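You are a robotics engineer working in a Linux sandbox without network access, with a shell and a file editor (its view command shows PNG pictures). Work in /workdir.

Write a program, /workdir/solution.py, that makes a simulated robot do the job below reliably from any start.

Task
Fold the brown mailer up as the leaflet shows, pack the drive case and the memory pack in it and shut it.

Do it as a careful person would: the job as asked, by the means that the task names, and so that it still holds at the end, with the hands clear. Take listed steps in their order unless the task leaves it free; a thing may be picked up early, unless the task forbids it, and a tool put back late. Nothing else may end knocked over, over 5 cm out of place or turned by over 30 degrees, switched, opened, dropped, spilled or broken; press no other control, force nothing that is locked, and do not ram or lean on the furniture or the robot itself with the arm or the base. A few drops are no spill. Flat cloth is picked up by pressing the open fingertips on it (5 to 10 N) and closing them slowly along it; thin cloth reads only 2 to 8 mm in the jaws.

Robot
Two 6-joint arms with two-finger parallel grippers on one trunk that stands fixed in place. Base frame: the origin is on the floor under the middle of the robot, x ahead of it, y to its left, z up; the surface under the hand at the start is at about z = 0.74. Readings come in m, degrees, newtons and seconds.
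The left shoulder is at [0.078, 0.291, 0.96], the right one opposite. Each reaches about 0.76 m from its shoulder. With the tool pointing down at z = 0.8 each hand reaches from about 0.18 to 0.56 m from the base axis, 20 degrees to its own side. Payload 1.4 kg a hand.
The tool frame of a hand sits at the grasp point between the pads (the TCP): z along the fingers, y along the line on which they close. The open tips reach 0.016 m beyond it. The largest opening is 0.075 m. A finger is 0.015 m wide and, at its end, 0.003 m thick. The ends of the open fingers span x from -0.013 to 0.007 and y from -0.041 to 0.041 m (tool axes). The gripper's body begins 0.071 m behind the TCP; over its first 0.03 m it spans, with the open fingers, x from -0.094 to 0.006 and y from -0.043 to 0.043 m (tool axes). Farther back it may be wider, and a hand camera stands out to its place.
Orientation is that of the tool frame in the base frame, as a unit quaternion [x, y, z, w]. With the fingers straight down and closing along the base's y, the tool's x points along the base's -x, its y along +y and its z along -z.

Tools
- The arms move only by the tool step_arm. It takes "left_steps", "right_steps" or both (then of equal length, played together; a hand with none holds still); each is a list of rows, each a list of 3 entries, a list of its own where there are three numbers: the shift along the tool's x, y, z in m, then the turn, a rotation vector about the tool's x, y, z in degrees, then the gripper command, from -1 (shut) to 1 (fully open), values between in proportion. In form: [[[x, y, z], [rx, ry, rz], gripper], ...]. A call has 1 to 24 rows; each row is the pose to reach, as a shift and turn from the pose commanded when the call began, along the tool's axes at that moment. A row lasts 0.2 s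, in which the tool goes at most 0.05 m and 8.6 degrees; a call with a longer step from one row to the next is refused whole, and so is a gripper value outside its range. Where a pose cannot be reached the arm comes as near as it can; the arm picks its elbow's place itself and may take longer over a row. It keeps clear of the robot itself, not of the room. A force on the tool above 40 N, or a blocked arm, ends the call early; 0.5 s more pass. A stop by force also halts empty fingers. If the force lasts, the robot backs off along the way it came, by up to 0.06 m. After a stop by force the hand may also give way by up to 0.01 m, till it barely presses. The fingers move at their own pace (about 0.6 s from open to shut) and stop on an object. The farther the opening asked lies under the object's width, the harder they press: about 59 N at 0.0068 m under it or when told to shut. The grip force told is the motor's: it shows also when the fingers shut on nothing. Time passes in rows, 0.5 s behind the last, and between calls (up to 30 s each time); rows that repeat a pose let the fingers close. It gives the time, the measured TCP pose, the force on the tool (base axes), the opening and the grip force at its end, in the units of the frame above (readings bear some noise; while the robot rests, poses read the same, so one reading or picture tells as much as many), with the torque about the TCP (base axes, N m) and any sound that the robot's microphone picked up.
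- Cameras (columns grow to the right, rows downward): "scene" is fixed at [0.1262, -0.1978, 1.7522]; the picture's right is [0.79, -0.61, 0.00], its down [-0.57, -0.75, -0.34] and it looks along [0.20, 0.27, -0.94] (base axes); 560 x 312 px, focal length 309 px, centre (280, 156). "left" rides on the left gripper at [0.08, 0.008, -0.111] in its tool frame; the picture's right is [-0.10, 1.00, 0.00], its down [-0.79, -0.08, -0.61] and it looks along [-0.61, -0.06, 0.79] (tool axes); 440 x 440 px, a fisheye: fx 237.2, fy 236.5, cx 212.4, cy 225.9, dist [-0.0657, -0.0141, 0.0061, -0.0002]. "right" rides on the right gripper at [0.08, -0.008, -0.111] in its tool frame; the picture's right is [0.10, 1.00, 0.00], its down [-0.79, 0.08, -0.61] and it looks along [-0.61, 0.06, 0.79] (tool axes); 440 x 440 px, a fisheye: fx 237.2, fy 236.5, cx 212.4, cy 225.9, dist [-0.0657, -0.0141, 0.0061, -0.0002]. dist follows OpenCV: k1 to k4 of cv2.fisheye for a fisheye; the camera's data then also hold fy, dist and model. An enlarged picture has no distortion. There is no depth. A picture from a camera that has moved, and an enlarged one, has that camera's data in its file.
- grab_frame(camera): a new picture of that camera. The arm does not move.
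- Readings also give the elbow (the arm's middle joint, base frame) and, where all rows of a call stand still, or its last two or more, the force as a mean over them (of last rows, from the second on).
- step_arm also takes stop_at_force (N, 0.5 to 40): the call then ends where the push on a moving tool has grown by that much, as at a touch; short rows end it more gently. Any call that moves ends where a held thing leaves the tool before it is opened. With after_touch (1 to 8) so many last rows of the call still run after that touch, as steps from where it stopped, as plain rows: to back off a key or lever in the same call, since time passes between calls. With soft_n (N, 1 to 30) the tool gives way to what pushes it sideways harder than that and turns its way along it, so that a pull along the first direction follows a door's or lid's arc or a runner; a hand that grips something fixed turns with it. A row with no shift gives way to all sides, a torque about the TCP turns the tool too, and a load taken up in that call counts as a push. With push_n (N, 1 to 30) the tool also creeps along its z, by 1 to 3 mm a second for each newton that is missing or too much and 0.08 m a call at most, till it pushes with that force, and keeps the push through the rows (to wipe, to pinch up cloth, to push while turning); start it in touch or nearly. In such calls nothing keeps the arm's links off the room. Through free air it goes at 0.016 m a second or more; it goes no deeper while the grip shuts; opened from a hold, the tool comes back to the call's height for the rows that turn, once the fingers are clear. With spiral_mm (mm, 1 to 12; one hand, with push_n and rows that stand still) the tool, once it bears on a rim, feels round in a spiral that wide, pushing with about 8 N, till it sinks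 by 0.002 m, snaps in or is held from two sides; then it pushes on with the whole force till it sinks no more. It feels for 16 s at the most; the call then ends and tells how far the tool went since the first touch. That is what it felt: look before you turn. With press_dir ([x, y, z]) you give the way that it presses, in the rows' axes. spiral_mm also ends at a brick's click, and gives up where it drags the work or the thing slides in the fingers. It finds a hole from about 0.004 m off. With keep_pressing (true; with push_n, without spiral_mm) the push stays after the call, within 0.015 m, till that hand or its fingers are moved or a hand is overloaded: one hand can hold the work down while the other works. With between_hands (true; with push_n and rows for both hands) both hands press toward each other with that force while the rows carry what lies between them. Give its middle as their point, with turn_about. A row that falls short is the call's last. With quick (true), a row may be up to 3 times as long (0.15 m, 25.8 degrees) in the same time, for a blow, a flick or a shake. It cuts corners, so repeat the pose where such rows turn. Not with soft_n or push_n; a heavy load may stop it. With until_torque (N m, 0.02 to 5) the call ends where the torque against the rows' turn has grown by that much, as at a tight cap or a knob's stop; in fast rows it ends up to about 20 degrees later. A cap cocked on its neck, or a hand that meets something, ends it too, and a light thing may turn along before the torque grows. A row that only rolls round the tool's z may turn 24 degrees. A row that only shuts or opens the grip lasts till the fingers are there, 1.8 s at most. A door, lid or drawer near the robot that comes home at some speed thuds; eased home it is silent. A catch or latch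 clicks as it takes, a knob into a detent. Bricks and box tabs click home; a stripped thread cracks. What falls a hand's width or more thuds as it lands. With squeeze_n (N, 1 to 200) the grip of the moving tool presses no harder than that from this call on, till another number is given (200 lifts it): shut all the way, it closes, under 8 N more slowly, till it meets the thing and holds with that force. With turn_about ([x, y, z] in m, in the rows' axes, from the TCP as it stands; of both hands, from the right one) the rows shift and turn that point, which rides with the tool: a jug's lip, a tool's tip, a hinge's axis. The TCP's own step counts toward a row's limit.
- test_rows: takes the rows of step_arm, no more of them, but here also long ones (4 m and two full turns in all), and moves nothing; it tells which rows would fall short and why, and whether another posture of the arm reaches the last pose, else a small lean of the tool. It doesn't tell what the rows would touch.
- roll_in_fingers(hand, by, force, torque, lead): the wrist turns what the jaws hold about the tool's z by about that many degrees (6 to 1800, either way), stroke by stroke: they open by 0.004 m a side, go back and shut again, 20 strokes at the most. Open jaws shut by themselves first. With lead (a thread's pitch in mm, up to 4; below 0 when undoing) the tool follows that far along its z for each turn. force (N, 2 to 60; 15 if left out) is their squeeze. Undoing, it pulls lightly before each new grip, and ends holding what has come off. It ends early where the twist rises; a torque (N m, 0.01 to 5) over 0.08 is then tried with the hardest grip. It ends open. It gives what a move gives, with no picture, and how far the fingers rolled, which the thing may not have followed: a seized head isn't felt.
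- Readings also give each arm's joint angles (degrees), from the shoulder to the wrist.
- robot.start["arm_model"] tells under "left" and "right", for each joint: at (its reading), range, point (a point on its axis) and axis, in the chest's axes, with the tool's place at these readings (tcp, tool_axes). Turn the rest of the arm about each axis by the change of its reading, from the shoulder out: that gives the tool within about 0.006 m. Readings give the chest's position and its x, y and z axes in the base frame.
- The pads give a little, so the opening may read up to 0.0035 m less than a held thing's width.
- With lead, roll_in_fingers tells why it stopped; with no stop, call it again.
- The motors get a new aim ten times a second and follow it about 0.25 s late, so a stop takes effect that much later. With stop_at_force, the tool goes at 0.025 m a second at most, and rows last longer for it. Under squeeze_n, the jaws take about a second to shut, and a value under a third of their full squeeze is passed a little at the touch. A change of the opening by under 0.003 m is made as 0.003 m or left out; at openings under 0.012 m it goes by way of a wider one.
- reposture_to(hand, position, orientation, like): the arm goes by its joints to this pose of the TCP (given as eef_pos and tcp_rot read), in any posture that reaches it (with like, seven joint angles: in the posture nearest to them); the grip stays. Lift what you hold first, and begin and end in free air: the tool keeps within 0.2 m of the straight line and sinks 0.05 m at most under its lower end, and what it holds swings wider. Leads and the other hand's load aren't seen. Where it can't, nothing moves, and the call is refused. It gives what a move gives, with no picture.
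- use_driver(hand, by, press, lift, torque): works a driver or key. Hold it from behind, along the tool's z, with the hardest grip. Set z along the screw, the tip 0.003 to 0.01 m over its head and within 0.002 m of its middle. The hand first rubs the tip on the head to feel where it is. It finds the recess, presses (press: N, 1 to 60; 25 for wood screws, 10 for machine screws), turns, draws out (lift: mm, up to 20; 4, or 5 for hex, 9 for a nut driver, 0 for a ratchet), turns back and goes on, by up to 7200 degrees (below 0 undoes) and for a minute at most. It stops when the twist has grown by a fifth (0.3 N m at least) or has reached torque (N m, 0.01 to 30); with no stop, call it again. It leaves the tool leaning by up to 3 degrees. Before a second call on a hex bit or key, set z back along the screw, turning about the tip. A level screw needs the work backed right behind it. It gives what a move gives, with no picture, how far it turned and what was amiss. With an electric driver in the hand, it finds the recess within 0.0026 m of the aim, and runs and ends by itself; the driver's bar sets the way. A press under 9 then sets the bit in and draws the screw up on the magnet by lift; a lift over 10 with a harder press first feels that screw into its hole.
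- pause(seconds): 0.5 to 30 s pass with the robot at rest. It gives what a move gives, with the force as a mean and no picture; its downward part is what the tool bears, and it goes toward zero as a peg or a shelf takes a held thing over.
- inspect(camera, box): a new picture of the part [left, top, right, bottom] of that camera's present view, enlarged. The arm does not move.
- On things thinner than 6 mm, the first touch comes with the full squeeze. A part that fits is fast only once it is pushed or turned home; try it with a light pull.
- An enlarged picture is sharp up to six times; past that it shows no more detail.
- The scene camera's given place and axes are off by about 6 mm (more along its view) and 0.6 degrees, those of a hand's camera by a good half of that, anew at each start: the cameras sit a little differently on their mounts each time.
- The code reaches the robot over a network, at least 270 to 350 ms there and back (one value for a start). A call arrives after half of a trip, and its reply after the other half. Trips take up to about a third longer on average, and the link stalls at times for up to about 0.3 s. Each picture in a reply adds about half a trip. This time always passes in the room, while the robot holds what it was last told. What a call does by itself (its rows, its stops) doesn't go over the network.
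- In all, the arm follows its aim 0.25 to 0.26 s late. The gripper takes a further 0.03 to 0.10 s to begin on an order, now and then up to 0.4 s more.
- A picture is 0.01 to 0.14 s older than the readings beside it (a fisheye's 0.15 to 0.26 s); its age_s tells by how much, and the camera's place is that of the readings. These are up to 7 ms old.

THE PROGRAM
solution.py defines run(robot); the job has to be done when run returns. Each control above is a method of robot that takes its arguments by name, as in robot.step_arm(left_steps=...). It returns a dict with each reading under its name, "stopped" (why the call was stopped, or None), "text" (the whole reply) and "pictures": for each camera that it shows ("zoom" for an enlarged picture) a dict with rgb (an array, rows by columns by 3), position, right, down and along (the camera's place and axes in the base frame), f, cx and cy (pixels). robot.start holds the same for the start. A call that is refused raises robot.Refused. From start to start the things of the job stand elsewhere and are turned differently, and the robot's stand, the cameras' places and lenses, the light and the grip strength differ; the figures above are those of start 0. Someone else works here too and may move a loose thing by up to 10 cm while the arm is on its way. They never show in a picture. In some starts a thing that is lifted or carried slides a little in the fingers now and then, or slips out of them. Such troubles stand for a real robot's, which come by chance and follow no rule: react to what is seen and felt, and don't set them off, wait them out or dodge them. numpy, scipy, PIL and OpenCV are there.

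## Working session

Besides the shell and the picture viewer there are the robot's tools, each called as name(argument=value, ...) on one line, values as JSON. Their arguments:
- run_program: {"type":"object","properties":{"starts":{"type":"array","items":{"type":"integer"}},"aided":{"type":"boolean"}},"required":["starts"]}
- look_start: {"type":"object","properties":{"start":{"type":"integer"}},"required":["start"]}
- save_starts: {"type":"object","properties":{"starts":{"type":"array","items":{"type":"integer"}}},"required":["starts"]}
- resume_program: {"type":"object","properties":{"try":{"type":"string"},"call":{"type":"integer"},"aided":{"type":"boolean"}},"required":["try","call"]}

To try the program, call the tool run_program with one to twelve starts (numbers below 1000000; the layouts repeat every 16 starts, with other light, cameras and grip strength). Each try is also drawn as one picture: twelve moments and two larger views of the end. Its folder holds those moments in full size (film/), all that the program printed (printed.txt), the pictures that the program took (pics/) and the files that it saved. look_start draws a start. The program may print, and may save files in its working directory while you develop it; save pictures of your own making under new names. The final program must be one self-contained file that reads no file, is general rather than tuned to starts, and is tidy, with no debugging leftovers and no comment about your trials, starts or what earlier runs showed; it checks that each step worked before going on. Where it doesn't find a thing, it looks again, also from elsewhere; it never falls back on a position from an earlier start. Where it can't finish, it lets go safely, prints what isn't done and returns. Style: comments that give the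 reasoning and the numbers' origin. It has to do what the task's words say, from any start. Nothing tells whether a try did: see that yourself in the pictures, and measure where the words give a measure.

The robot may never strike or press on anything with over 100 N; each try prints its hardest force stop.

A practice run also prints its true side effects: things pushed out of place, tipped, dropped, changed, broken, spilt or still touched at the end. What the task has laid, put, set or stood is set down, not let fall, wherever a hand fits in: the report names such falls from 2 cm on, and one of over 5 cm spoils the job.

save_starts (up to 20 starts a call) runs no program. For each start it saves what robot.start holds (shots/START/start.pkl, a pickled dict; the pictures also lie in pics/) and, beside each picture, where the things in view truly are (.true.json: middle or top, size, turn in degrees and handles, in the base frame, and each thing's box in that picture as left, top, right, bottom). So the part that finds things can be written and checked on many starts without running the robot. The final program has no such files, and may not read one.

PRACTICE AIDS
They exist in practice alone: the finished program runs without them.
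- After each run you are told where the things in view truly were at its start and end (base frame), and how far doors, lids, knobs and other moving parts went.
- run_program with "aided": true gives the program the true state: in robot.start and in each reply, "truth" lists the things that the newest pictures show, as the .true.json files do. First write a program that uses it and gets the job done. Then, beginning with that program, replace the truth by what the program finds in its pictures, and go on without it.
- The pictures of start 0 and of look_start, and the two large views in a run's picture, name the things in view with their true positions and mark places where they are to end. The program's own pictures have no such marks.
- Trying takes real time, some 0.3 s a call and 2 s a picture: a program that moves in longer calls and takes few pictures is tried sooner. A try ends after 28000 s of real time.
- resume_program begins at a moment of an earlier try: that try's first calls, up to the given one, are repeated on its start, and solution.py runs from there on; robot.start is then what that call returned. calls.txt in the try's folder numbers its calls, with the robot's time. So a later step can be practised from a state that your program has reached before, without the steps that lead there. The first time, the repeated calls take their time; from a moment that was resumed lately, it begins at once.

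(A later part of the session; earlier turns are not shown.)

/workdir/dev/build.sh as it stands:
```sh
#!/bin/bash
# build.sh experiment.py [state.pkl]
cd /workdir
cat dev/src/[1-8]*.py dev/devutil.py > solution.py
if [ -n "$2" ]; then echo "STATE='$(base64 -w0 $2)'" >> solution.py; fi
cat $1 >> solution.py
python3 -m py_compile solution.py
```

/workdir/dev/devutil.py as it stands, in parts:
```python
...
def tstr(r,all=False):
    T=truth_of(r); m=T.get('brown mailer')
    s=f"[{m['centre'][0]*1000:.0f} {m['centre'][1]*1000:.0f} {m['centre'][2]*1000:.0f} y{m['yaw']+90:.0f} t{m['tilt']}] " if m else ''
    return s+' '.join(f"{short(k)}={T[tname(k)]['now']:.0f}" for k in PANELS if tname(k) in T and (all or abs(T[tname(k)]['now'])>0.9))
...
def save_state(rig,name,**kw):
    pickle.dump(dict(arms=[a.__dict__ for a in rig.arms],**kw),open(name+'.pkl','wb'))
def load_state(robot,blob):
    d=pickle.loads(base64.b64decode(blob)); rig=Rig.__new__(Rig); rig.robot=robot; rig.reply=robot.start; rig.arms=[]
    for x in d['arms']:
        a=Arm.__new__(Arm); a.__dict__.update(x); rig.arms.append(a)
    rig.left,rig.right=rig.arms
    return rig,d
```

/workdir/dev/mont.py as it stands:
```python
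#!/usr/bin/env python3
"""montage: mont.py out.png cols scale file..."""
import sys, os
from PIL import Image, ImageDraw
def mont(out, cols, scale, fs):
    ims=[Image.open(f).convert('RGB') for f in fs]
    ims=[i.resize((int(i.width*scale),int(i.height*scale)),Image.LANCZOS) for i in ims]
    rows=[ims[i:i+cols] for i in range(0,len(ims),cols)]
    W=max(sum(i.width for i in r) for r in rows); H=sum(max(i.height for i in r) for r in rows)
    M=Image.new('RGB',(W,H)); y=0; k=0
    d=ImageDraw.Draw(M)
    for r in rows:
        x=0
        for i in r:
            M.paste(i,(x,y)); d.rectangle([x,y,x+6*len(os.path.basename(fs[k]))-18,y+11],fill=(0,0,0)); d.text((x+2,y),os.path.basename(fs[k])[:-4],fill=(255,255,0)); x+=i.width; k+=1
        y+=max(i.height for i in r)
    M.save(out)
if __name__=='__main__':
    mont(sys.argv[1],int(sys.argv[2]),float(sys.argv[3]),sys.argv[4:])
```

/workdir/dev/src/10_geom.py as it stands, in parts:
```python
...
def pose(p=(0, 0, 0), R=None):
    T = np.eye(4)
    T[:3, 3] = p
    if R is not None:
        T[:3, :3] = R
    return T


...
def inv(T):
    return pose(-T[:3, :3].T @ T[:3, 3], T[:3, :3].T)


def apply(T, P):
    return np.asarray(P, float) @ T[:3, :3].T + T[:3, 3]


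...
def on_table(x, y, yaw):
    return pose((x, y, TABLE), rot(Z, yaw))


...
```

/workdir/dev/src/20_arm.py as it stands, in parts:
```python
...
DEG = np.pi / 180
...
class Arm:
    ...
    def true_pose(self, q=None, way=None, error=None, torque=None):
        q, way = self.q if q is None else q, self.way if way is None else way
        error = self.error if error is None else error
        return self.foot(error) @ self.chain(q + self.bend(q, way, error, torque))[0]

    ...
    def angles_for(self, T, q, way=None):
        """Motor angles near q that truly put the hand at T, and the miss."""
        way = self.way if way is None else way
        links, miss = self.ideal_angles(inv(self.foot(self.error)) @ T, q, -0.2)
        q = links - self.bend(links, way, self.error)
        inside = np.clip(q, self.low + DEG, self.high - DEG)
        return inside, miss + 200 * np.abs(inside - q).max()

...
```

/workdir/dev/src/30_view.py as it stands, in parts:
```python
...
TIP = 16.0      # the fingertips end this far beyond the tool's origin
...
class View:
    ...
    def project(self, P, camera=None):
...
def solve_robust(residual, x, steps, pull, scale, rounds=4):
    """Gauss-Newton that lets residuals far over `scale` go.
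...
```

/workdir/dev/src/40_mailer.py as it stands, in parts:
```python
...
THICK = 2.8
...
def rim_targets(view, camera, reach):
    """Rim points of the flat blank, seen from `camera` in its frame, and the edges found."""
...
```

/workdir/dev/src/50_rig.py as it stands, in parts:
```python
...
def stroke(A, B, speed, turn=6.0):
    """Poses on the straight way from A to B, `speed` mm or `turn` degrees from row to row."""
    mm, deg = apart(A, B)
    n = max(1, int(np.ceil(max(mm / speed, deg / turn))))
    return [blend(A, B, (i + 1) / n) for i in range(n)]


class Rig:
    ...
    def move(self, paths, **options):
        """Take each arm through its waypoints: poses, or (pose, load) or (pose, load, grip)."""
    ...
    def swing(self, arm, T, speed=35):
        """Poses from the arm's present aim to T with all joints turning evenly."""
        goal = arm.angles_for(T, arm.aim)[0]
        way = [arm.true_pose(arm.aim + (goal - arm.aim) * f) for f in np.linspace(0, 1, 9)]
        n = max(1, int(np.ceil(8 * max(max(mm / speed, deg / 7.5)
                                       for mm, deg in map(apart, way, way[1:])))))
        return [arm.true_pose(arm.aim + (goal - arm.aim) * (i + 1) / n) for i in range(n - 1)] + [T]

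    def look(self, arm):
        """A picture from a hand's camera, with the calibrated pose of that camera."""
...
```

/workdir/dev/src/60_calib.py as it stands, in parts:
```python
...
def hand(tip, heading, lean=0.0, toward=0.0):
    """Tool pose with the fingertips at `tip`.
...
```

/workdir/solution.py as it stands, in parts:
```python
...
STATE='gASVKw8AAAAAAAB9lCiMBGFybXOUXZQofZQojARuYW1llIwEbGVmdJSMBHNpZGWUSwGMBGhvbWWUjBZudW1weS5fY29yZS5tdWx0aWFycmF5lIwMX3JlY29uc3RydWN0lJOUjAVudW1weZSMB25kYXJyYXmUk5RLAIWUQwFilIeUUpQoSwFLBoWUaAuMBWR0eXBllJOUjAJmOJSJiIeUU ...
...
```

resume_program(try="006_start3", call=27, aided=true)

```text
start 3: the program ran to its end; ended at 90 s after 16 calls; force stops 0; side effects: mailer is still touched; picture: runs/008_start3/film.png
truly, at the start (base frame, m): brown mailer middle [0.383, -0.011, 0.741], turned -83.0 degrees; drive case middle [0.408, 0.301, 0.748], turned -161.0 degrees; brown mailer inside top [0.387, -0.011, 0.743], turned -83.0 degrees; memory pack middle [0.384, -0.375, 0.748], turned -52.0 degrees; brown mailer right inner wall middle [0.408, -0.201, 0.741], turned to 0.0 degrees (shut 90.0, open 0.0); brown mailer right wall top middle [0.404, -0.168, 0.741], turned to 0.0 degrees (shut 90.0, open 0.0); brown mailer right front ear middle [0.316, -0.135, 0.741], turned to -0.0 degrees (shut 90.0, open 0.0); brown mailer right outer wall middle [0.4, -0.134, 0.741], turned to -0.0 degrees (shut 90.0, open 0.0); brown mailer left front ear middle [0.286, 0.091, 0.741], turned to -0.0 degrees (shut 90.0, open 0.0); brown mailer right back ear middle [0.481, -0.113, 0.741], turned to 0.0 degrees (shut 90.0, open 0.0); brown mailer left outer wall middle [0.367, 0.112, 0.741], turned to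 -0.0 degrees (shut 90.0, open 0.0); brown mailer left wall top middle [0.363, 0.145, 0.741], turned to 0.0 degrees (shut 90.0, open 0.0); brown mailer left inner wall middle [0.358, 0.178, 0.741], turned to 0.0 degrees (shut 90.0, open 0.0); brown mailer front wall middle [0.3, -0.022, 0.741], turned to 0.0 degrees (shut 90.0, open 0.0); brown mailer back wall middle [0.467, 0.0, 0.741], turned to -0.0 degrees (shut 90.0, open 0.0); brown mailer left back ear middle [0.451, 0.112, 0.741], turned to 0.0 degrees (shut 90.0, open 0.0)
truly, at the end (base frame, m): brown mailer middle [0.385, -0.011, 0.741], turned -81.0 degrees; drive case middle [0.408, 0.301, 0.748], turned -161.0 degrees; brown mailer inside top [0.389, -0.01, 0.743], turned -81.0 degrees; memory pack middle [0.384, -0.375, 0.748], turned -52.0 degrees; brown mailer left outer wall middle [0.367, 0.112, 0.742], turned to 0.0 degrees (shut 90.0, open 0.0); brown mailer front wall middle [0.302, -0.023, 0.742], turned to 0.0 degrees (shut 90.0, open 0.0); brown mailer left back ear middle [0.451, 0.114, 0.742], turned to 0.0 degrees (shut 90.0, open 0.0); brown mailer back wall middle [0.469, 0.002, 0.741], turned to -0.0 degrees (shut 90.0, open 0.0); brown mailer left wall top middle [0.362, 0.145, 0.742], turned to -0.0 degrees (shut 90.0, open 0.0); brown mailer right front ear middle [0.32, -0.136, 0.742], turned to 0.0 degrees (shut 90.0, open 0.0); brown mailer left front ear middle [0.286, 0.089, 0.742], turned to 0.0 degrees (shut 90.0, open 0.0); brown mailer left inner wall middle [0.357, 0.178, 0.742], turned to -0.0 degrees (shut 90.0, open 0.0); brown mailer right outer wall middle [0.404, -0.134, 0.741], turned to -0.0 degrees (shut 90.0, open 0.0); brown mailer left lid wing middle [0.536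, 0.117, 0.742], turned to 0.0 degrees (shut 90.0, open 0.0); brown mailer lid middle [0.551, 0.014, 0.741], turned to -0.0 degrees (shut 90.0, open 0.0); brown mailer right wall top middle [0.409, -0.167, 0.741], turned to 0.0 degrees (shut 90.0, open 0.0)
truly, parts that move: brown mailer right inner wall turns from 90 (shut) to 0 (open) degrees: 0 at the start, 0 to 0 on the way, 0 at the end; brown mailer right wall top turns from 90 (shut) to 0 (open) degrees: 0 at the start, 0 to 0 on the way, 0 at the end; brown mailer right front ear turns from 90 (shut) to 0 (open) degrees: -0 at the start, -0 to -0 on the way, 0 at the end; brown mailer right outer wall turns from 90 (shut) to 0 (open) degrees: -0 at the start, -0 to -0 on the way, -0 at the end; brown mailer left front ear turns from 90 (shut) to 0 (open) degrees: -0 at the start, -0 to -0 on the way, 0 at the end; brown mailer right back ear turns from 90 (shut) to 0 (open) degrees: 0 at the start, 0 to 0 on the way, 0 at the end; brown mailer left outer wall turns from 90 (shut) to 0 (open) degrees: -0 at the start, -0 to -0 on the way, 0 at the end; brown mailer left wall top turns from 90 (shut) to 0 (open) degrees: 0 at the start, 0 to 0 on the way, -0 at the end
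down [ 8.3 52.5  0.6] [-123.3  -51.4   -0.1] [383 -11 741 y7 t0] front=0 back=0 lid=-0 feL=0 beL=0 outerL=0 topL=-0 innerL=-0 wingL=-0 feR=0 outerR=0 topR=-0
push [-113.3  -51.4    0.9] [-2.7 -1.5  0.4] [384 -11 741 y8 t0] 
5 [-101.5  -45.9   10.6] [-0.8 -0.6 -0.1] [385 -11 741 y9 t0] 
10 [-99.5 -43.4  15.3] [-1.1 -1.1 -1.4] [385 -11 741 y9 t0] 
20 [-97.5 -45.3  25.3] [-0.9 -0.2 -0.7] [385 -11 741 y9 t0] 
30 [-94.8 -46.3  34.1] [ 0.7 -0.3 -2.6] [385 -11 741 y9 t0] 
45 [-87.8 -49.4  45.4] [ 0.1  0.  -1.9] [385 -11 741 y9 t0] 
off [385 -11 741 y9 t0] 
wait [385 -11 741 y9 t0] 
wait [385 -11 741 y9 t0]
```

```bash
cd /workdir; cat > dev/last.sh <<'EOF'
#!/bin/bash
# last.sh cols scale [n last pictures] [run dir]: montage of the program's pictures
cd /workdir; d=${4:-$(ls -dt runs/*/ | head -1)}
python3 dev/mont.py pics/m.png $1 $2 $(ls $d/pics/*.png | tail -${3:-8})
EOF
chmod +x dev/last.sh; ls runs/008_start3/pics | tail -12; dev/last.sh 3 1.2 5
```

```text
040_right.json
040_right.png
042_right.json
042_right.png
050_right.json
050_right.png
051_left.json
051_left.png
058_right.json
058_right.png
```

View /workdir/pics/m.png

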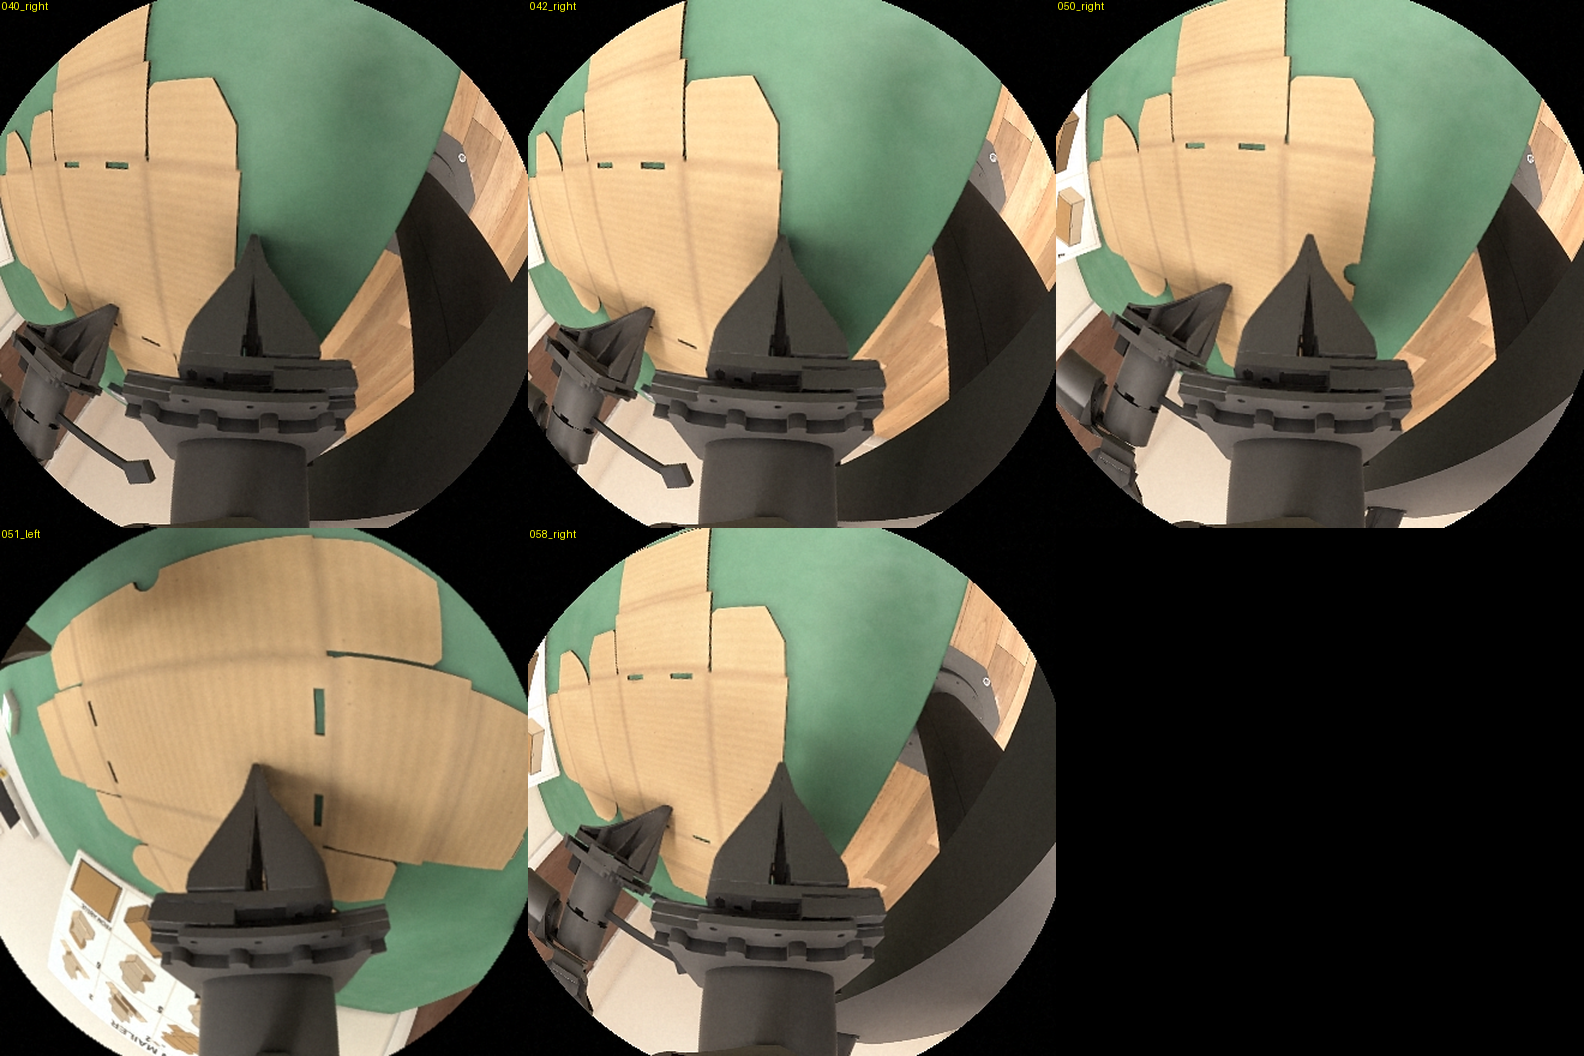

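```bash
cd /workdir; cat >> dev/src/40_mailer.py <<'EOF'
def place_flat(views, place, reaches=(14, 8, 4, 3)):
    """The flat blank's place from calibrated views, and how many rim points bear it out."""
    place = np.array(place, float)
    for reach in reaches:
        seen = [(v, *rim_targets(v, inv(on_table(*place)) @ v.camera, reach)) for v in views]
        place, _, r = solve_robust(
            lambda x: np.concatenate([(v.project(apply(on_table(*x), P)) * n).sum(1) - target
                                      for v, P, n, target in seen]),
            place, np.full(3, 1e-2), (place, np.array([20, 20, 10.])), max(0.7, reach / 5), 3)
    return place, int((np.abs(r) < 1.5).sum())


EOF
cat > dev/e5.py <<'EOF'
def run(robot):
    rig,d=load_state(robot,STATE); L,R=rig.arms; place=d['place']; M=on_table(*place); yaw=place[2]
    def H(p,heading,lean=0,toward=0,pt=(0,0,TIP)):
        T=hand(p,heading,lean,toward); return M@T@pose(np.array([0,0,TIP])-pt)
    def rel(a,pt=(0,0,TIP)): return apply(inv(M),apply(a.true_pose(),pt))
    L.grip=1;R.grip=-1
    TL=H((40,-10,THICK),0,10,0)
    TL=H((60,-10,THICK),180-180,0,0)
    TL=H((100,-25,THICK),-90,0,0) if False else H((90,-25,THICK),0,0,0)
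    rig.move({L:rig.swing(L,pose(40*Z)@TL)})
    rig.move({L:stroke(L.goal,TL,8)+[(TL,-10*Z)]*2})
    for name,grip,heading,lean,pt,F in (
        ('y10',-1,90,10,(0,-2.5,TIP),4),('x0',-1,180,0,(6,0,TIP),4),('pad0',1,90,0,(0,38,TIP),4),('y45one',1,90,45,(0,38,TIP),4),('y55one',1,90,55,(0,38,TIP),7),('slant50',-1,0,55,(-5,0,TIP),4)):
        if heading==180: continue
        R.grip=grip
        T=H((-128,-25,0),heading,lean,0,pt)
        if R.angles_for(T,R.aim)[1]>1: print(name,'unreachable'); continue
        rig.move({R:rig.swing(R,pose(30*Z)@T)})
        v=rig.look(R); place,n=place_flat([v],place); M=on_table(*place); u=M[:3,0]
        T=H((-124,-25,0),heading,lean,0,pt)
        rig.move({R:stroke(R.goal,T,8)+[(T,-1.5*Z)]*2})
        print(name,'down',place,n,rel(R,pt),tstr(rig.seen))
        T=H((-115,-25,0),heading,lean,0,pt)
        rig.move({R:[(t,-1.5*Z) for t in stroke(R.goal,T,2)]+[(T,-1.5*Z+u*f) for f in np.linspace(1,F,4)]}); print('  push',rel(R,pt),R.force,tstr(rig.reply))
        for a in (1,4,10):
            r=61; c,s=np.cos(a*DEG),np.sin(a*DEG)
            T=H((-54-r*c,-25,r*s),heading,lean,0,pt)
            rig.move({R:[(t,F*(u*c-Z*s)) for t in stroke(R.goal,T,1)]}); print('  ',a,rel(R,pt),R.force,tstr(rig.reply))
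        rig.look(R)
        rig.move({R:stroke(R.goal,pose(-30*u+10*Z)@R.goal,10)}); print('  off',tstr(rig.reply))
        rig.move({R:stroke(R.goal,pose(30*Z)@R.goal,20)})
    save_state(rig,'s',place=place)
EOF
dev/build.sh dev/e5.py runs/006_start3/cal.pkl
```

```text
(no output)
```

resume_program(try="006_start3", call=27, aided=true)

```text
start 3: the program ran to its end; ended at 140 s after 52 calls; force stops 1, the hardest at 41 N; side effects: none; picture: runs/009_start3/film.png
truly, at the start (base frame, m): brown mailer middle [0.383, -0.011, 0.741], turned -83.0 degrees; drive case middle [0.408, 0.301, 0.748], turned -161.0 degrees; brown mailer inside top [0.387, -0.011, 0.743], turned -83.0 degrees; memory pack middle [0.384, -0.375, 0.748], turned -52.0 degrees; brown mailer right inner wall middle [0.408, -0.201, 0.741], turned to 0.0 degrees (shut 90.0, open 0.0); brown mailer right wall top middle [0.404, -0.168, 0.741], turned to 0.0 degrees (shut 90.0, open 0.0); brown mailer right front ear middle [0.316, -0.135, 0.741], turned to -0.0 degrees (shut 90.0, open 0.0); brown mailer right outer wall middle [0.4, -0.134, 0.741], turned to -0.0 degrees (shut 90.0, open 0.0); brown mailer left front ear middle [0.286, 0.091, 0.741], turned to -0.0 degrees (shut 90.0, open 0.0); brown mailer right back ear middle [0.481, -0.113, 0.741], turned to 0.0 degrees (shut 90.0, open 0.0); brown mailer left outer wall middle [0.367, 0.112, 0.741], turned to -0.0 degrees (shut 90.0, open 0.0); brown mailer left wall top middle [0.363, 0.145, 0.741], turned to 0.0 degrees (shut 90.0, open 0.0); brown mailer left inner wall middle [0.358, 0.178, 0.741], turned to 0.0 degrees (shut 90.0, open 0.0); brown mailer front wall middle [0.3, -0.022, 0.741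], turned to 0.0 degrees (shut 90.0, open 0.0); brown mailer back wall middle [0.467, 0.0, 0.741], turned to -0.0 degrees (shut 90.0, open 0.0); brown mailer left back ear middle [0.451, 0.112, 0.741], turned to 0.0 degrees (shut 90.0, open 0.0)
truly, at the end (base frame, m): brown mailer middle [0.384, -0.011, 0.742], turned -82.0 degrees; drive case middle [0.408, 0.301, 0.748], turned -161.0 degrees; brown mailer inside top [0.388, -0.011, 0.743], turned -82.0 degrees; memory pack middle [0.384, -0.375, 0.748], turned -52.0 degrees; brown mailer back wall middle [0.468, 0.0, 0.741], turned to -0.0 degrees (shut 90.0, open 0.0); brown mailer right back ear middle [0.482, -0.113, 0.742], turned to 0.0 degrees (shut 90.0, open 0.0); brown mailer lid middle [0.55, 0.011, 0.742], turned to 0.0 degrees (shut 90.0, open 0.0); brown mailer left back ear middle [0.451, 0.113, 0.742], turned to 0.0 degrees (shut 90.0, open 0.0); brown mailer right outer wall middle [0.401, -0.134, 0.742], turned to -0.0 degrees (shut 90.0, open 0.0); brown mailer right lid wing middle [0.564, -0.092, 0.742], turned to 0.0 degrees (shut 90.0, open 0.0); brown mailer front wall middle [0.301, -0.022, 0.742], turned to 0.0 degrees (shut 90.0, open 0.0); brown mailer left outer wall middle [0.368, 0.112, 0.742], turned to 0.0 degrees (shut 90.0, open 0.0); brown mailer left lid wing middle [0.537, 0.115, 0.742], turned to 0.0 degrees (shut 90.0, open 0.0); brown mailer right wall top middle [0.405, -0.168, 0.742], turned to 0.0 degrees (shut 90.0, open 0.0); brown mailer right front ear middle [0.317, -0.135, 0.742], turned to 0.0 degrees (shut 90.0, open 0.0); brown mailer tuck flap middle [0.629, 0.022, 0.742], turned to -0.0 degrees (shut 90.0, open 0.0)
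truly, parts that move: brown mailer right inner wall turns from 90 (shut) to 0 (open) degrees: 0 at the start, 0 to 0 on the way, -0 at the end; brown mailer right wall top turns from 90 (shut) to 0 (open) degrees: 0 at the start, 0 to 0 on the way, 0 at the end; brown mailer right front ear turns from 90 (shut) to 0 (open) degrees: -0 at the start, -0 to -0 on the way, 0 at the end; brown mailer right outer wall turns from 90 (shut) to 0 (open) degrees: -0 at the start, -0 to -0 on the way, -0 at the end; brown mailer left front ear turns from 90 (shut) to 0 (open) degrees: -0 at the start, -0 to -0 on the way, -0 at the end; brown mailer right back ear turns from 90 (shut) to 0 (open) degrees: 0 at the start, 0 to 0 on the way, 0 at the end; brown mailer left outer wall turns from 90 (shut) to 0 (open) degrees: -0 at the start, -0 to -0 on the way, 0 at the end; brown mailer left wall top turns from 90 (shut) to 0 (open) degrees: 0 at the start, 0 to 0 on the way, 0 at the end
3. 799.] [36. 84.  7. 85. 89. 44.]
out of reach left 18 [466. -23. 791.] [36. 86.  5. 85. 89. 44.]
out of reach left 17 [466. -23. 783.] [36. 88.  4. 85. 89. 44.]
out of reach left 15 [466. -23. 775.] [36. 89.  3. 85. 89. 44.]
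out of reach left 16 [466. -23. 767.] [36. 91.  3. 84. 89. 44.]
out of reach left 17 [466. -23. 759.] [36. 92.  3. 84. 89. 44.]
out of reach left 17 [466. -23. 759.] [36. 95.  4. 82. 91. 44.]
out of reach left 17 [466. -23. 759.] [36. 95.  4. 82. 91. 44.]
y10 down [373.3 -10.4   7.7] 222 [-91.1 -75.7  21.7] [383 -11 742 y7 t0] 
  push [-58.6 -75.6  27.8] [-1.5  0.1  0.6] [383 -11 742 y7 t0] 
   1 [-58.5 -75.9  28. ] [-0.5  0.1 -1.6] [383 -11 742 y7 t0] 
   4 [-59.  -76.6  28.9] [-0.9 -0.7 -1.3] [383 -11 742 y7 t0] 
   10 [-61.8 -79.3  32.4] [-0.1  1.1 -2. ] [383 -11 742 y7 t0] 
  off [383 -11 742 y7 t0] 
pad0 down [376.4 -12.9   7.4] 142 [-102.5  -83.9    6.3] [384 -11 742 y8 t0] 
  push [-101.   -83.9    8.4] [-6.9  0.7 13. ] [384 -11 741 y8 t0] 
   1 [-101.3  -84.1    7.9] [-7.   0.9 13.6] [384 -11 741 y8 t0] 
   4 [-101.3  -84.1    7.9] [-5.9  1.4 14.3] [384 -11 741 y8 t0] 
   10 [-101.3  -84.1    7.9] [-5.7  0.8 13.6] [384 -11 741 y8 t0] 
  off [384 -11 741 y8 t0] 
y45one down [375.2 -10.5   8. ] 167 [-122.3  -88.5   -0.7] [384 -11 742 y8 t0] 
stopped: stopped in row 6 (right hand): the force on the tool passed its limit at 41 N (the readings are from after the stop); the commanded pose is now the measured one
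  push [-121.2  -92.5    3.4] [0.1 1.4 0.6] [384 -11 742 y8 t0] 
   1 [-118.3  -90.3    3.3] [ 0.1  0.3 -1.5] [384 -11 742 y8 t0] 
   4 [-117.4  -88.8    6. ] [-0.2  0.3 -1.6] [384 -11 742 y8 t0] 
   10 [-116.3  -88.9   12.6] [-0.5 -0.5 -1.5] [384 -11 742 y8 t0] 
  off [384 -11 742 y8 t0] 
y55one down [375.4 -10.5   8. ] 192 [-143.4  -89.1   28.3] [384 -11 742 y8 t0] 
  push [-120.4  -92.    32.4] [-1.1 -1.9 -0.2] [384 -11 742 y8 t0] 
   1 [-115.2  -88.4   38.6] [-1.1  0.9 -1.1] [384 -11 742 y8 t0] 
   4 [-115.1  -87.8   39.3] [ 0.6 -0.4 -1.7] [384 -11 742 y8 t0] 
   10 [-114.8  -88.3   46.3] [-0.7 -0.3 -1. ] [384 -11 742 y8 t0] 
  off [384 -11 742 y8 t0] 
slant50 down [379.7 -11.5   7.5] 99 [-134.9  -91.5   78.8] [384 -11 742 y8 t0] 
  push [-134.9  -91.5   78.8] [ 0.9  1.5 -0.9] [384 -11 742 y8 t0] 
   1 [-133.6  -88.4   78.9] [ 0.1 -1.2  0. ] [384 -11 742 y8 t0] 
   4 [-133.3  -87.6   79.4] [-0.8 -0.3 -0.2] [384 -11 742 y8 t0] 
   10 [-132.6  -84.5   83.5] [-1.1 -1.  -0.6] [384 -11 742 y8 t0] 
  off [384 -11 742 y8 t0]
```

```bash
cd /workdir; d=$(ls -dt runs/*/ | head -1); head -12 $d/printed.txt; dev/last.sh 5 0.8 10
```

```text
out of reach left 20 [466. -23. 799.] [36. 84.  7. 85. 89. 44.]
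out of reach left 18 [466. -23. 791.] [36. 86.  5. 85. 89. 44.]
out of reach left 17 [466. -23. 783.] [36. 88.  4. 85. 89. 44.]
out of reach left 15 [466. -23. 775.] [36. 89.  3. 85. 89. 44.]
out of reach left 16 [466. -23. 767.] [36. 91.  3. 84. 89. 44.]
out of reach left 17 [466. -23. 759.] [36. 92.  3. 84. 89. 44.]
out of reach left 17 [466. -23. 759.] [36. 95.  4. 82. 91. 44.]
out of reach left 17 [466. -23. 759.] [36. 95.  4. 82. 91. 44.]
y10 down [373.3 -10.4   7.7] 222 [-91.1 -75.7  21.7] [383 -11 742 y7 t0] 
  push [-58.6 -75.6  27.8] [-1.5  0.1  0.6] [383 -11 742 y7 t0] 
   1 [-58.5 -75.9  28. ] [-0.5  0.1 -1.6] [383 -11 742 y7 t0] 
   4 [-59.  -76.6  28.9] [-0.9 -0.7 -1.3] [383 -11 742 y7 t0] 
```

View /workdir/pics/m.png

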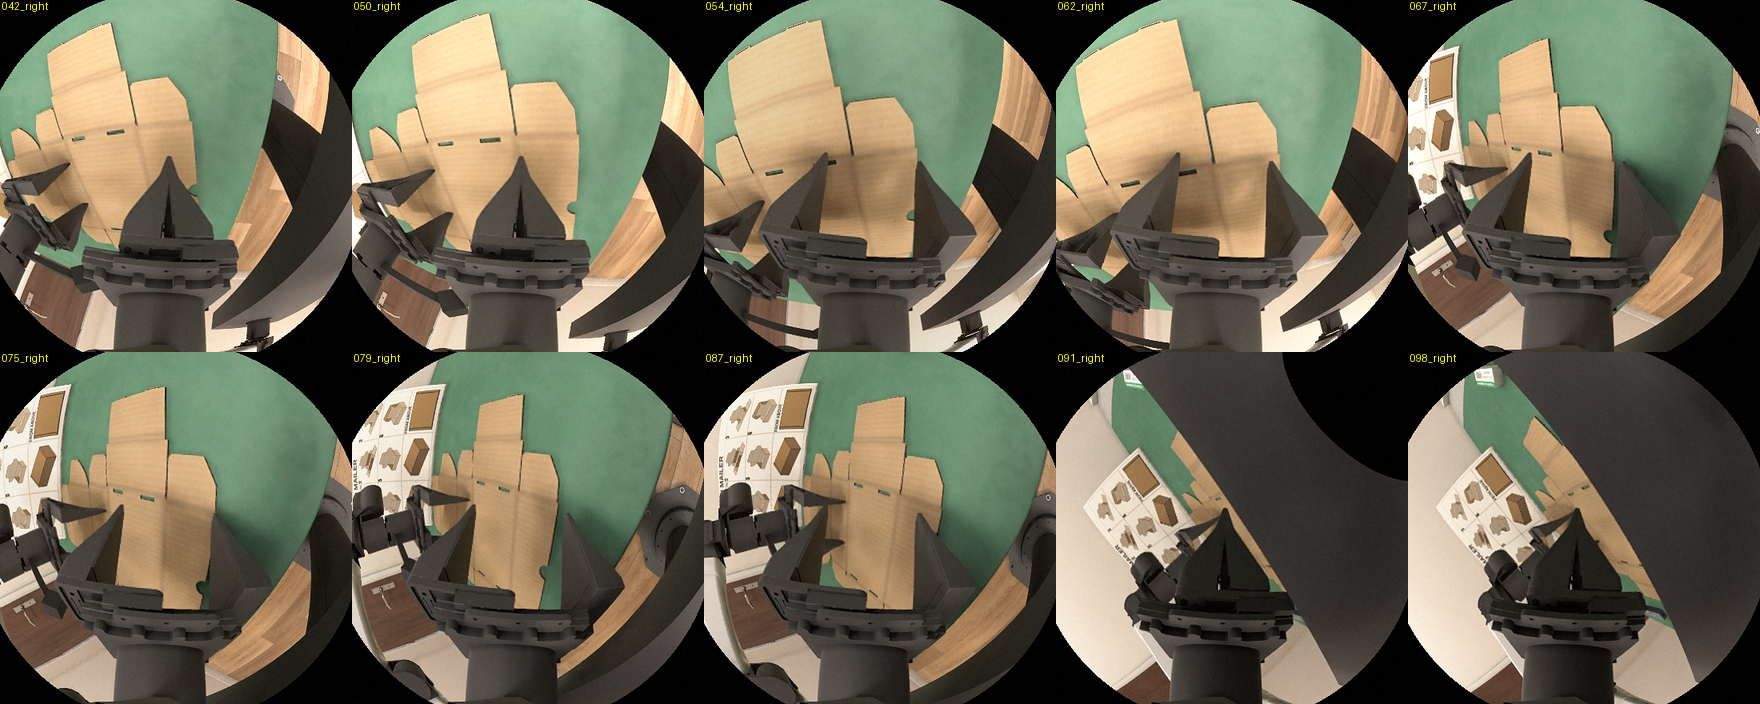

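```bash
cd /workdir; ls; ls dev dev/src runs; wc -l dev/src/*; cat dev/src/10_geom.py dev/src/20_arm.py
```

```text
__pycache__
dev
pics
runs
shots
solution.py
start0
dev:
build.sh
cal.pkl
cal1.py
cal2.py
cal3.py
cal4.py
cal5.py
devutil.py
e1.py
e2.py
e3.py
e4.py
e5.py
fit0.py
geo.py
last.sh
lib0.py
mont.py
outl.py
rect1.py
rect2.py
src
tip0.py
tip1.py

dev/src:
10_geom.py
20_arm.py
30_view.py
40_mailer.py
50_rig.py
60_calib.py

runs:
002_start12
003_start7
004_start12
005_start0
005_start12
005_start4
005_start7
006_start3
007_start1
008_start3
009_start3
  104 dev/src/10_geom.py
  146 dev/src/20_arm.py
   90 dev/src/30_view.py
  175 dev/src/40_mailer.py
  101 dev/src/50_rig.py
   54 dev/src/60_calib.py
  670 total
import cv2
import numpy as np
from scipy.ndimage import map_coordinates
from scipy.spatial.transform import Rotation

# Lengths are in mm throughout; metres appear only where the robot is spoken to.
TABLE = 740.0
X, Y, Z = np.eye(3)


class Failed(Exception):
    """A step could not be made to work."""


# ------------------------------------------------------------------ geometry

def unit(v):
    v = np.asarray(v, float)
    return v / np.linalg.norm(v, axis=-1, keepdims=True)


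def cross(a, b):
    """np.cross without its overhead, which would dominate the arm's kinematics."""
    return a[..., [1, 2, 0]] * b[..., [2, 0, 1]] - a[..., [2, 0, 1]] * b[..., [1, 2, 0]]


def spin(v):
    """Rotation matrix of a rotation vector (radians)."""
    a = np.sqrt(v @ v)
    if a < 1e-12:
        return np.eye(3)
    x, y, z = v / a
    k = np.array([[0, -z, y], [z, 0, -x], [-y, x, 0]])
    return np.eye(3) + np.sin(a) * k + (1 - np.cos(a)) * k @ k


def rot(axis, deg):
    return spin(unit(axis) * np.radians(deg))


def rotvec(R):
    v = np.array([R[2, 1] - R[1, 2], R[0, 2] - R[2, 0], R[1, 0] - R[0, 1]]) / 2
    s, c = np.sqrt(v @ v), (np.trace(R) - 1) / 2
    if c < -0.9:
        return Rotation.from_matrix(R).as_rotvec()
    return v if s < 1e-9 else v * np.arctan2(s, c) / s


def pose(p=(0, 0, 0), R=None):
    T = np.eye(4)
    T[:3, 3] = p
    if R is not None:
        T[:3, :3] = R
    return T


def twist(d):
    """Pose from a shift and a rotation vector."""
    return pose(d[:3], spin(d[3:]))


def inv(T):
    return pose(-T[:3, :3].T @ T[:3, 3], T[:3, :3].T)


def apply(T, P):
    return np.asarray(P, float) @ T[:3, :3].T + T[:3, 3]


def gap(A, B):
    """Shift and rotation vector, in the outer frame's axes, that take pose A to pose B."""
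    return np.r_[B[:3, 3] - A[:3, 3], rotvec(B[:3, :3] @ A[:3, :3].T)]


def blend(A, B, f):
    d = gap(A, B) * f
    return pose(A[:3, 3] + d[:3], spin(d[3:]) @ A[:3, :3])


def apart(A, B):
    """Distance (mm) and angle (degrees) between two poses."""
    d = gap(A, B)
    return np.linalg.norm(d[:3]), np.degrees(np.linalg.norm(d[3:]))


def on_table(x, y, yaw):
    return pose((x, y, TABLE), rot(Z, yaw))


def wrap(deg, period=360):
    return (deg + period / 2) % period - period / 2


def along_edges(chains, step):
    """Evenly spaced points on polylines, with the direction of the line at each."""
    points, ways = [], []
    for chain in chains:
        for a, b in zip(np.array(chain[:-1], float), np.array(chain[1:], float)):
            n = max(1, int(np.linalg.norm(b - a) / step))
            points += [a + (b - a) * (i + 0.5) / n for i in range(n)]
            ways += [unit(b - a)] * n
    return np.array(points), np.array(ways)


# ------------------------------------------------------------------ the arms

DEG = np.pi / 180
JOINTS = [0, 1, 3, 4, 5, 6]      # the third of the seven listed joints does not exist


class Arm:
    """One arm: the kinematics that its readings follow, and where it truly is.

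    The readings come from the motors. The true hand differs from them by what `error` holds:
    the place of the arm's foot (6), the joints' zeros (6), the camera's seat on the hand (6),
    the joints' sag per N m of weight (6) and their play (6). It is fitted anew at each start.
    """
    FOOT, ZERO, SEAT, SAG, PLAY = (slice(6 * i, 6 * i + 6) for i in range(5))
    # Usual values and spreads of the errors; the seat's are those given for the hand cameras.
    USUAL = np.r_[0, 0, 0, 0, -.7 * DEG, np.zeros(13), np.array([0, .06, .05, .4, .4, 0]) * DEG,
                  np.array([.16, .05, .01, .11, .09, .08]) * DEG]
    SPREAD = np.r_[[12] * 3, np.array([.2, .5, .2, .8, .8, .8, 2.5, 2.5, 2.5]) * DEG,
                   [3.5] * 3, [.3 * DEG] * 3, np.array([.001, .02, .03, .1, .15, .001]) * DEG,
                   [.025 * DEG] * 6]
    # A moving joint trails its command by its friction over its stiffness.
    FRICTION = np.array([.24, .76, .56, .40, .44, .44]) * DEG
    STIFFNESS = np.array([80, 80, 80, 10, 10, 10])                   # N m / rad

    def __init__(self, name, start):
        self.name, self.side = name, 1 if name == "left" else -1
        model, chest = start["arm_model"][name], np.array(start["chest position"])
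        self.home = np.radians(model["at"])[JOINTS]
        self.low, self.high = np.radians(model["range"])[JOINTS].T
        self.points = (np.array(model["point"])[JOINTS] + chest) * 1000
        self.axes = unit(np.array(model["axis"])[JOINTS])
        self.tool = pose((model["tcp"] + chest) * 1000,
                         Rotation.from_matrix(np.array(model["tool_axes"]).T).as_matrix())
        self.mount = inv(self.tool) @ stated_pose(start["pictures"][name])
        self.error = self.USUAL.copy()
        self.q = self.home.copy()           # motor angles as last read
        self.aim = self.home.copy()         # motor angles wanted at the end of the last move
        self.sent = self.home.copy()        # motor angles commanded to get there
        self.way = np.zeros(6)              # the way each joint last went
        self.goal = self.tool.copy()        # true pose wanted at the end of the last move
        self.load = np.zeros(3)             # force (N) with which the hand is meant to press
        self.grip, self.opening = 1.0, start[name + "_opening"] * 1000

    def chain(self, q):
        """Tool pose, joint points and joint axes of the ideal arm."""
        R, t, points, axes = np.eye(3), np.zeros(3), np.empty((6, 3)), np.empty((6, 3))
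        for i in range(6):
            points[i], axes[i] = R @ self.points[i] + t, R @ self.axes[i]
            R = R @ spin(self.axes[i] * (q[i] - self.home[i]))
            t = points[i] - R @ self.points[i]
        return pose(t, R) @ self.tool, points, axes

    def jacobian(self, q):
        T, points, axes = self.chain(q)
        return T, np.vstack([cross(axes, T[:3, 3] - points).T, axes.T])

    def weight_torques(self, q):
        """N m on each joint from point masses (kg) for upper arm, forearm, wrist and hand."""
        T, points, axes = self.chain(q)
        masses = (((points[1] + points[2]) / 2, 1.2, 2), ((points[2] + points[3]) / 2, 0.9, 3),
                  (points[4], 0.45, 4), (apply(T, (-40, 0, -110)), 0.9, 6))
        torque = np.zeros(6)
        for at, kg, n in masses:
            torque[:n] -= 9.81e-3 * kg * cross(axes[:n], at - points[:n])[:, 2]
        return torque

    def bend(self, q, way, error, torque=None):
        """How far the links are from the motors' angles."""
        torque = self.weight_torques(q) if torque is None else torque
        # Play is taken up behind the motion in the big joints, by the hand's weight in the wrist.
        slack = np.r_[-way[:3], np.tanh(torque[3:] / 0.05)]
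        return error[self.ZERO] + error[self.SAG] * torque + error[self.PLAY] * slack

    @staticmethod
    def foot(error):
        middle = pose((400, 0, TABLE))      # turned about the work, so shifts and turns decouple
        return middle @ twist(error[Arm.FOOT]) @ inv(middle)

    def true_pose(self, q=None, way=None, error=None, torque=None):
        q, way = self.q if q is None else q, self.way if way is None else way
        error = self.error if error is None else error
        return self.foot(error) @ self.chain(q + self.bend(q, way, error, torque))[0]

    def camera_seat(self, error=None):
        return self.mount @ twist((self.error if error is None else error)[self.SEAT])

    def ideal_angles(self, T, q, margin=0.0):
        """Angles near q that put the ideal arm at T, and by how much (about mm) it misses."""
        weight = np.array([1, 1, 1, 200, 200, 200])
        for _ in range(40):
            now, J = self.jacobian(q)
            miss, J = gap(now, T) * weight, J * weight[:, None]
            step = np.linalg.solve(J.T @ J + 20 * np.eye(6), J.T @ miss)
            new = np.clip(q + step * min(1, 0.35 / (np.abs(step).max() + 1e-12)),
                          self.low + margin, self.high - margin)
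            done, q = np.abs(new - q).max() < 2e-5, new
            if done:
                break
        return q, np.linalg.norm(miss)

    def angles_for(self, T, q, way=None):
        """Motor angles near q that truly put the hand at T, and the miss."""
        way = self.way if way is None else way
        links, miss = self.ideal_angles(inv(self.foot(self.error)) @ T, q, -0.2)
        q = links - self.bend(links, way, self.error)
        inside = np.clip(q, self.low + DEG, self.high - DEG)
        return inside, miss + 200 * np.abs(inside - q).max()

    def read(self, reply):
        """Motor angles from the rounded joint and pose readings together."""
        q = np.radians(reply[self.name + "_joint angles"])[JOINTS]
        T = pose(np.array(reply[self.name + "_eef_pos"]) * 1000,
                 Rotation.from_quat(reply[self.name + "_tcp_rot"]).as_matrix())
        now, J = self.jacobian(q)
        weight = 1 / np.array([.15, .15, .15, 6e-4, 6e-4, 6e-4])
        J = J * weight[:, None]
        self.q = q + np.linalg.solve(J.T @ J + np.eye(6) / (.03 * DEG) ** 2,
                                     J.T @ (gap(now, T) * weight))
        self.opening = reply[self.name + "_opening"] * 1000
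        self.force = np.array(reply[self.name + "_ft_force"])

    def command_for(self, T, load):
        """Motor command that brings the hand to T next, pressing with `load` (N) at the tips.

        Each joint is led by its friction in the way it has to go, so that it does not trail.
        """
        q, miss = self.angles_for(T, self.aim)
        turn = q - self.aim
        way = np.where(np.abs(turn) > 0.04 * DEG, np.sign(turn), self.way)
        q = q + self.error[self.PLAY] * np.r_[(way - self.way)[:3], 0, 0, 0]
        self.aim, self.way, self.goal, self.load = q, way, T, np.asarray(load, float)
        return q + 0.85 * self.FRICTION * way + self.give(q, self.load), miss

    def tip(self):
        return apply(self.true_pose(), (0, 0, TIP))

    def tip_error(self):
        return self.tip() - apply(self.goal, (0, 0, TIP))

    def give(self, q, load):
        """Turn of the soft joints under a force at the fingertips."""
        T, points, axes = self.chain(q)
        lever = cross(axes, apply(T, (0, 0, TIP)) - points) / 1000
        return lever @ load / self.STIFFNESS
```

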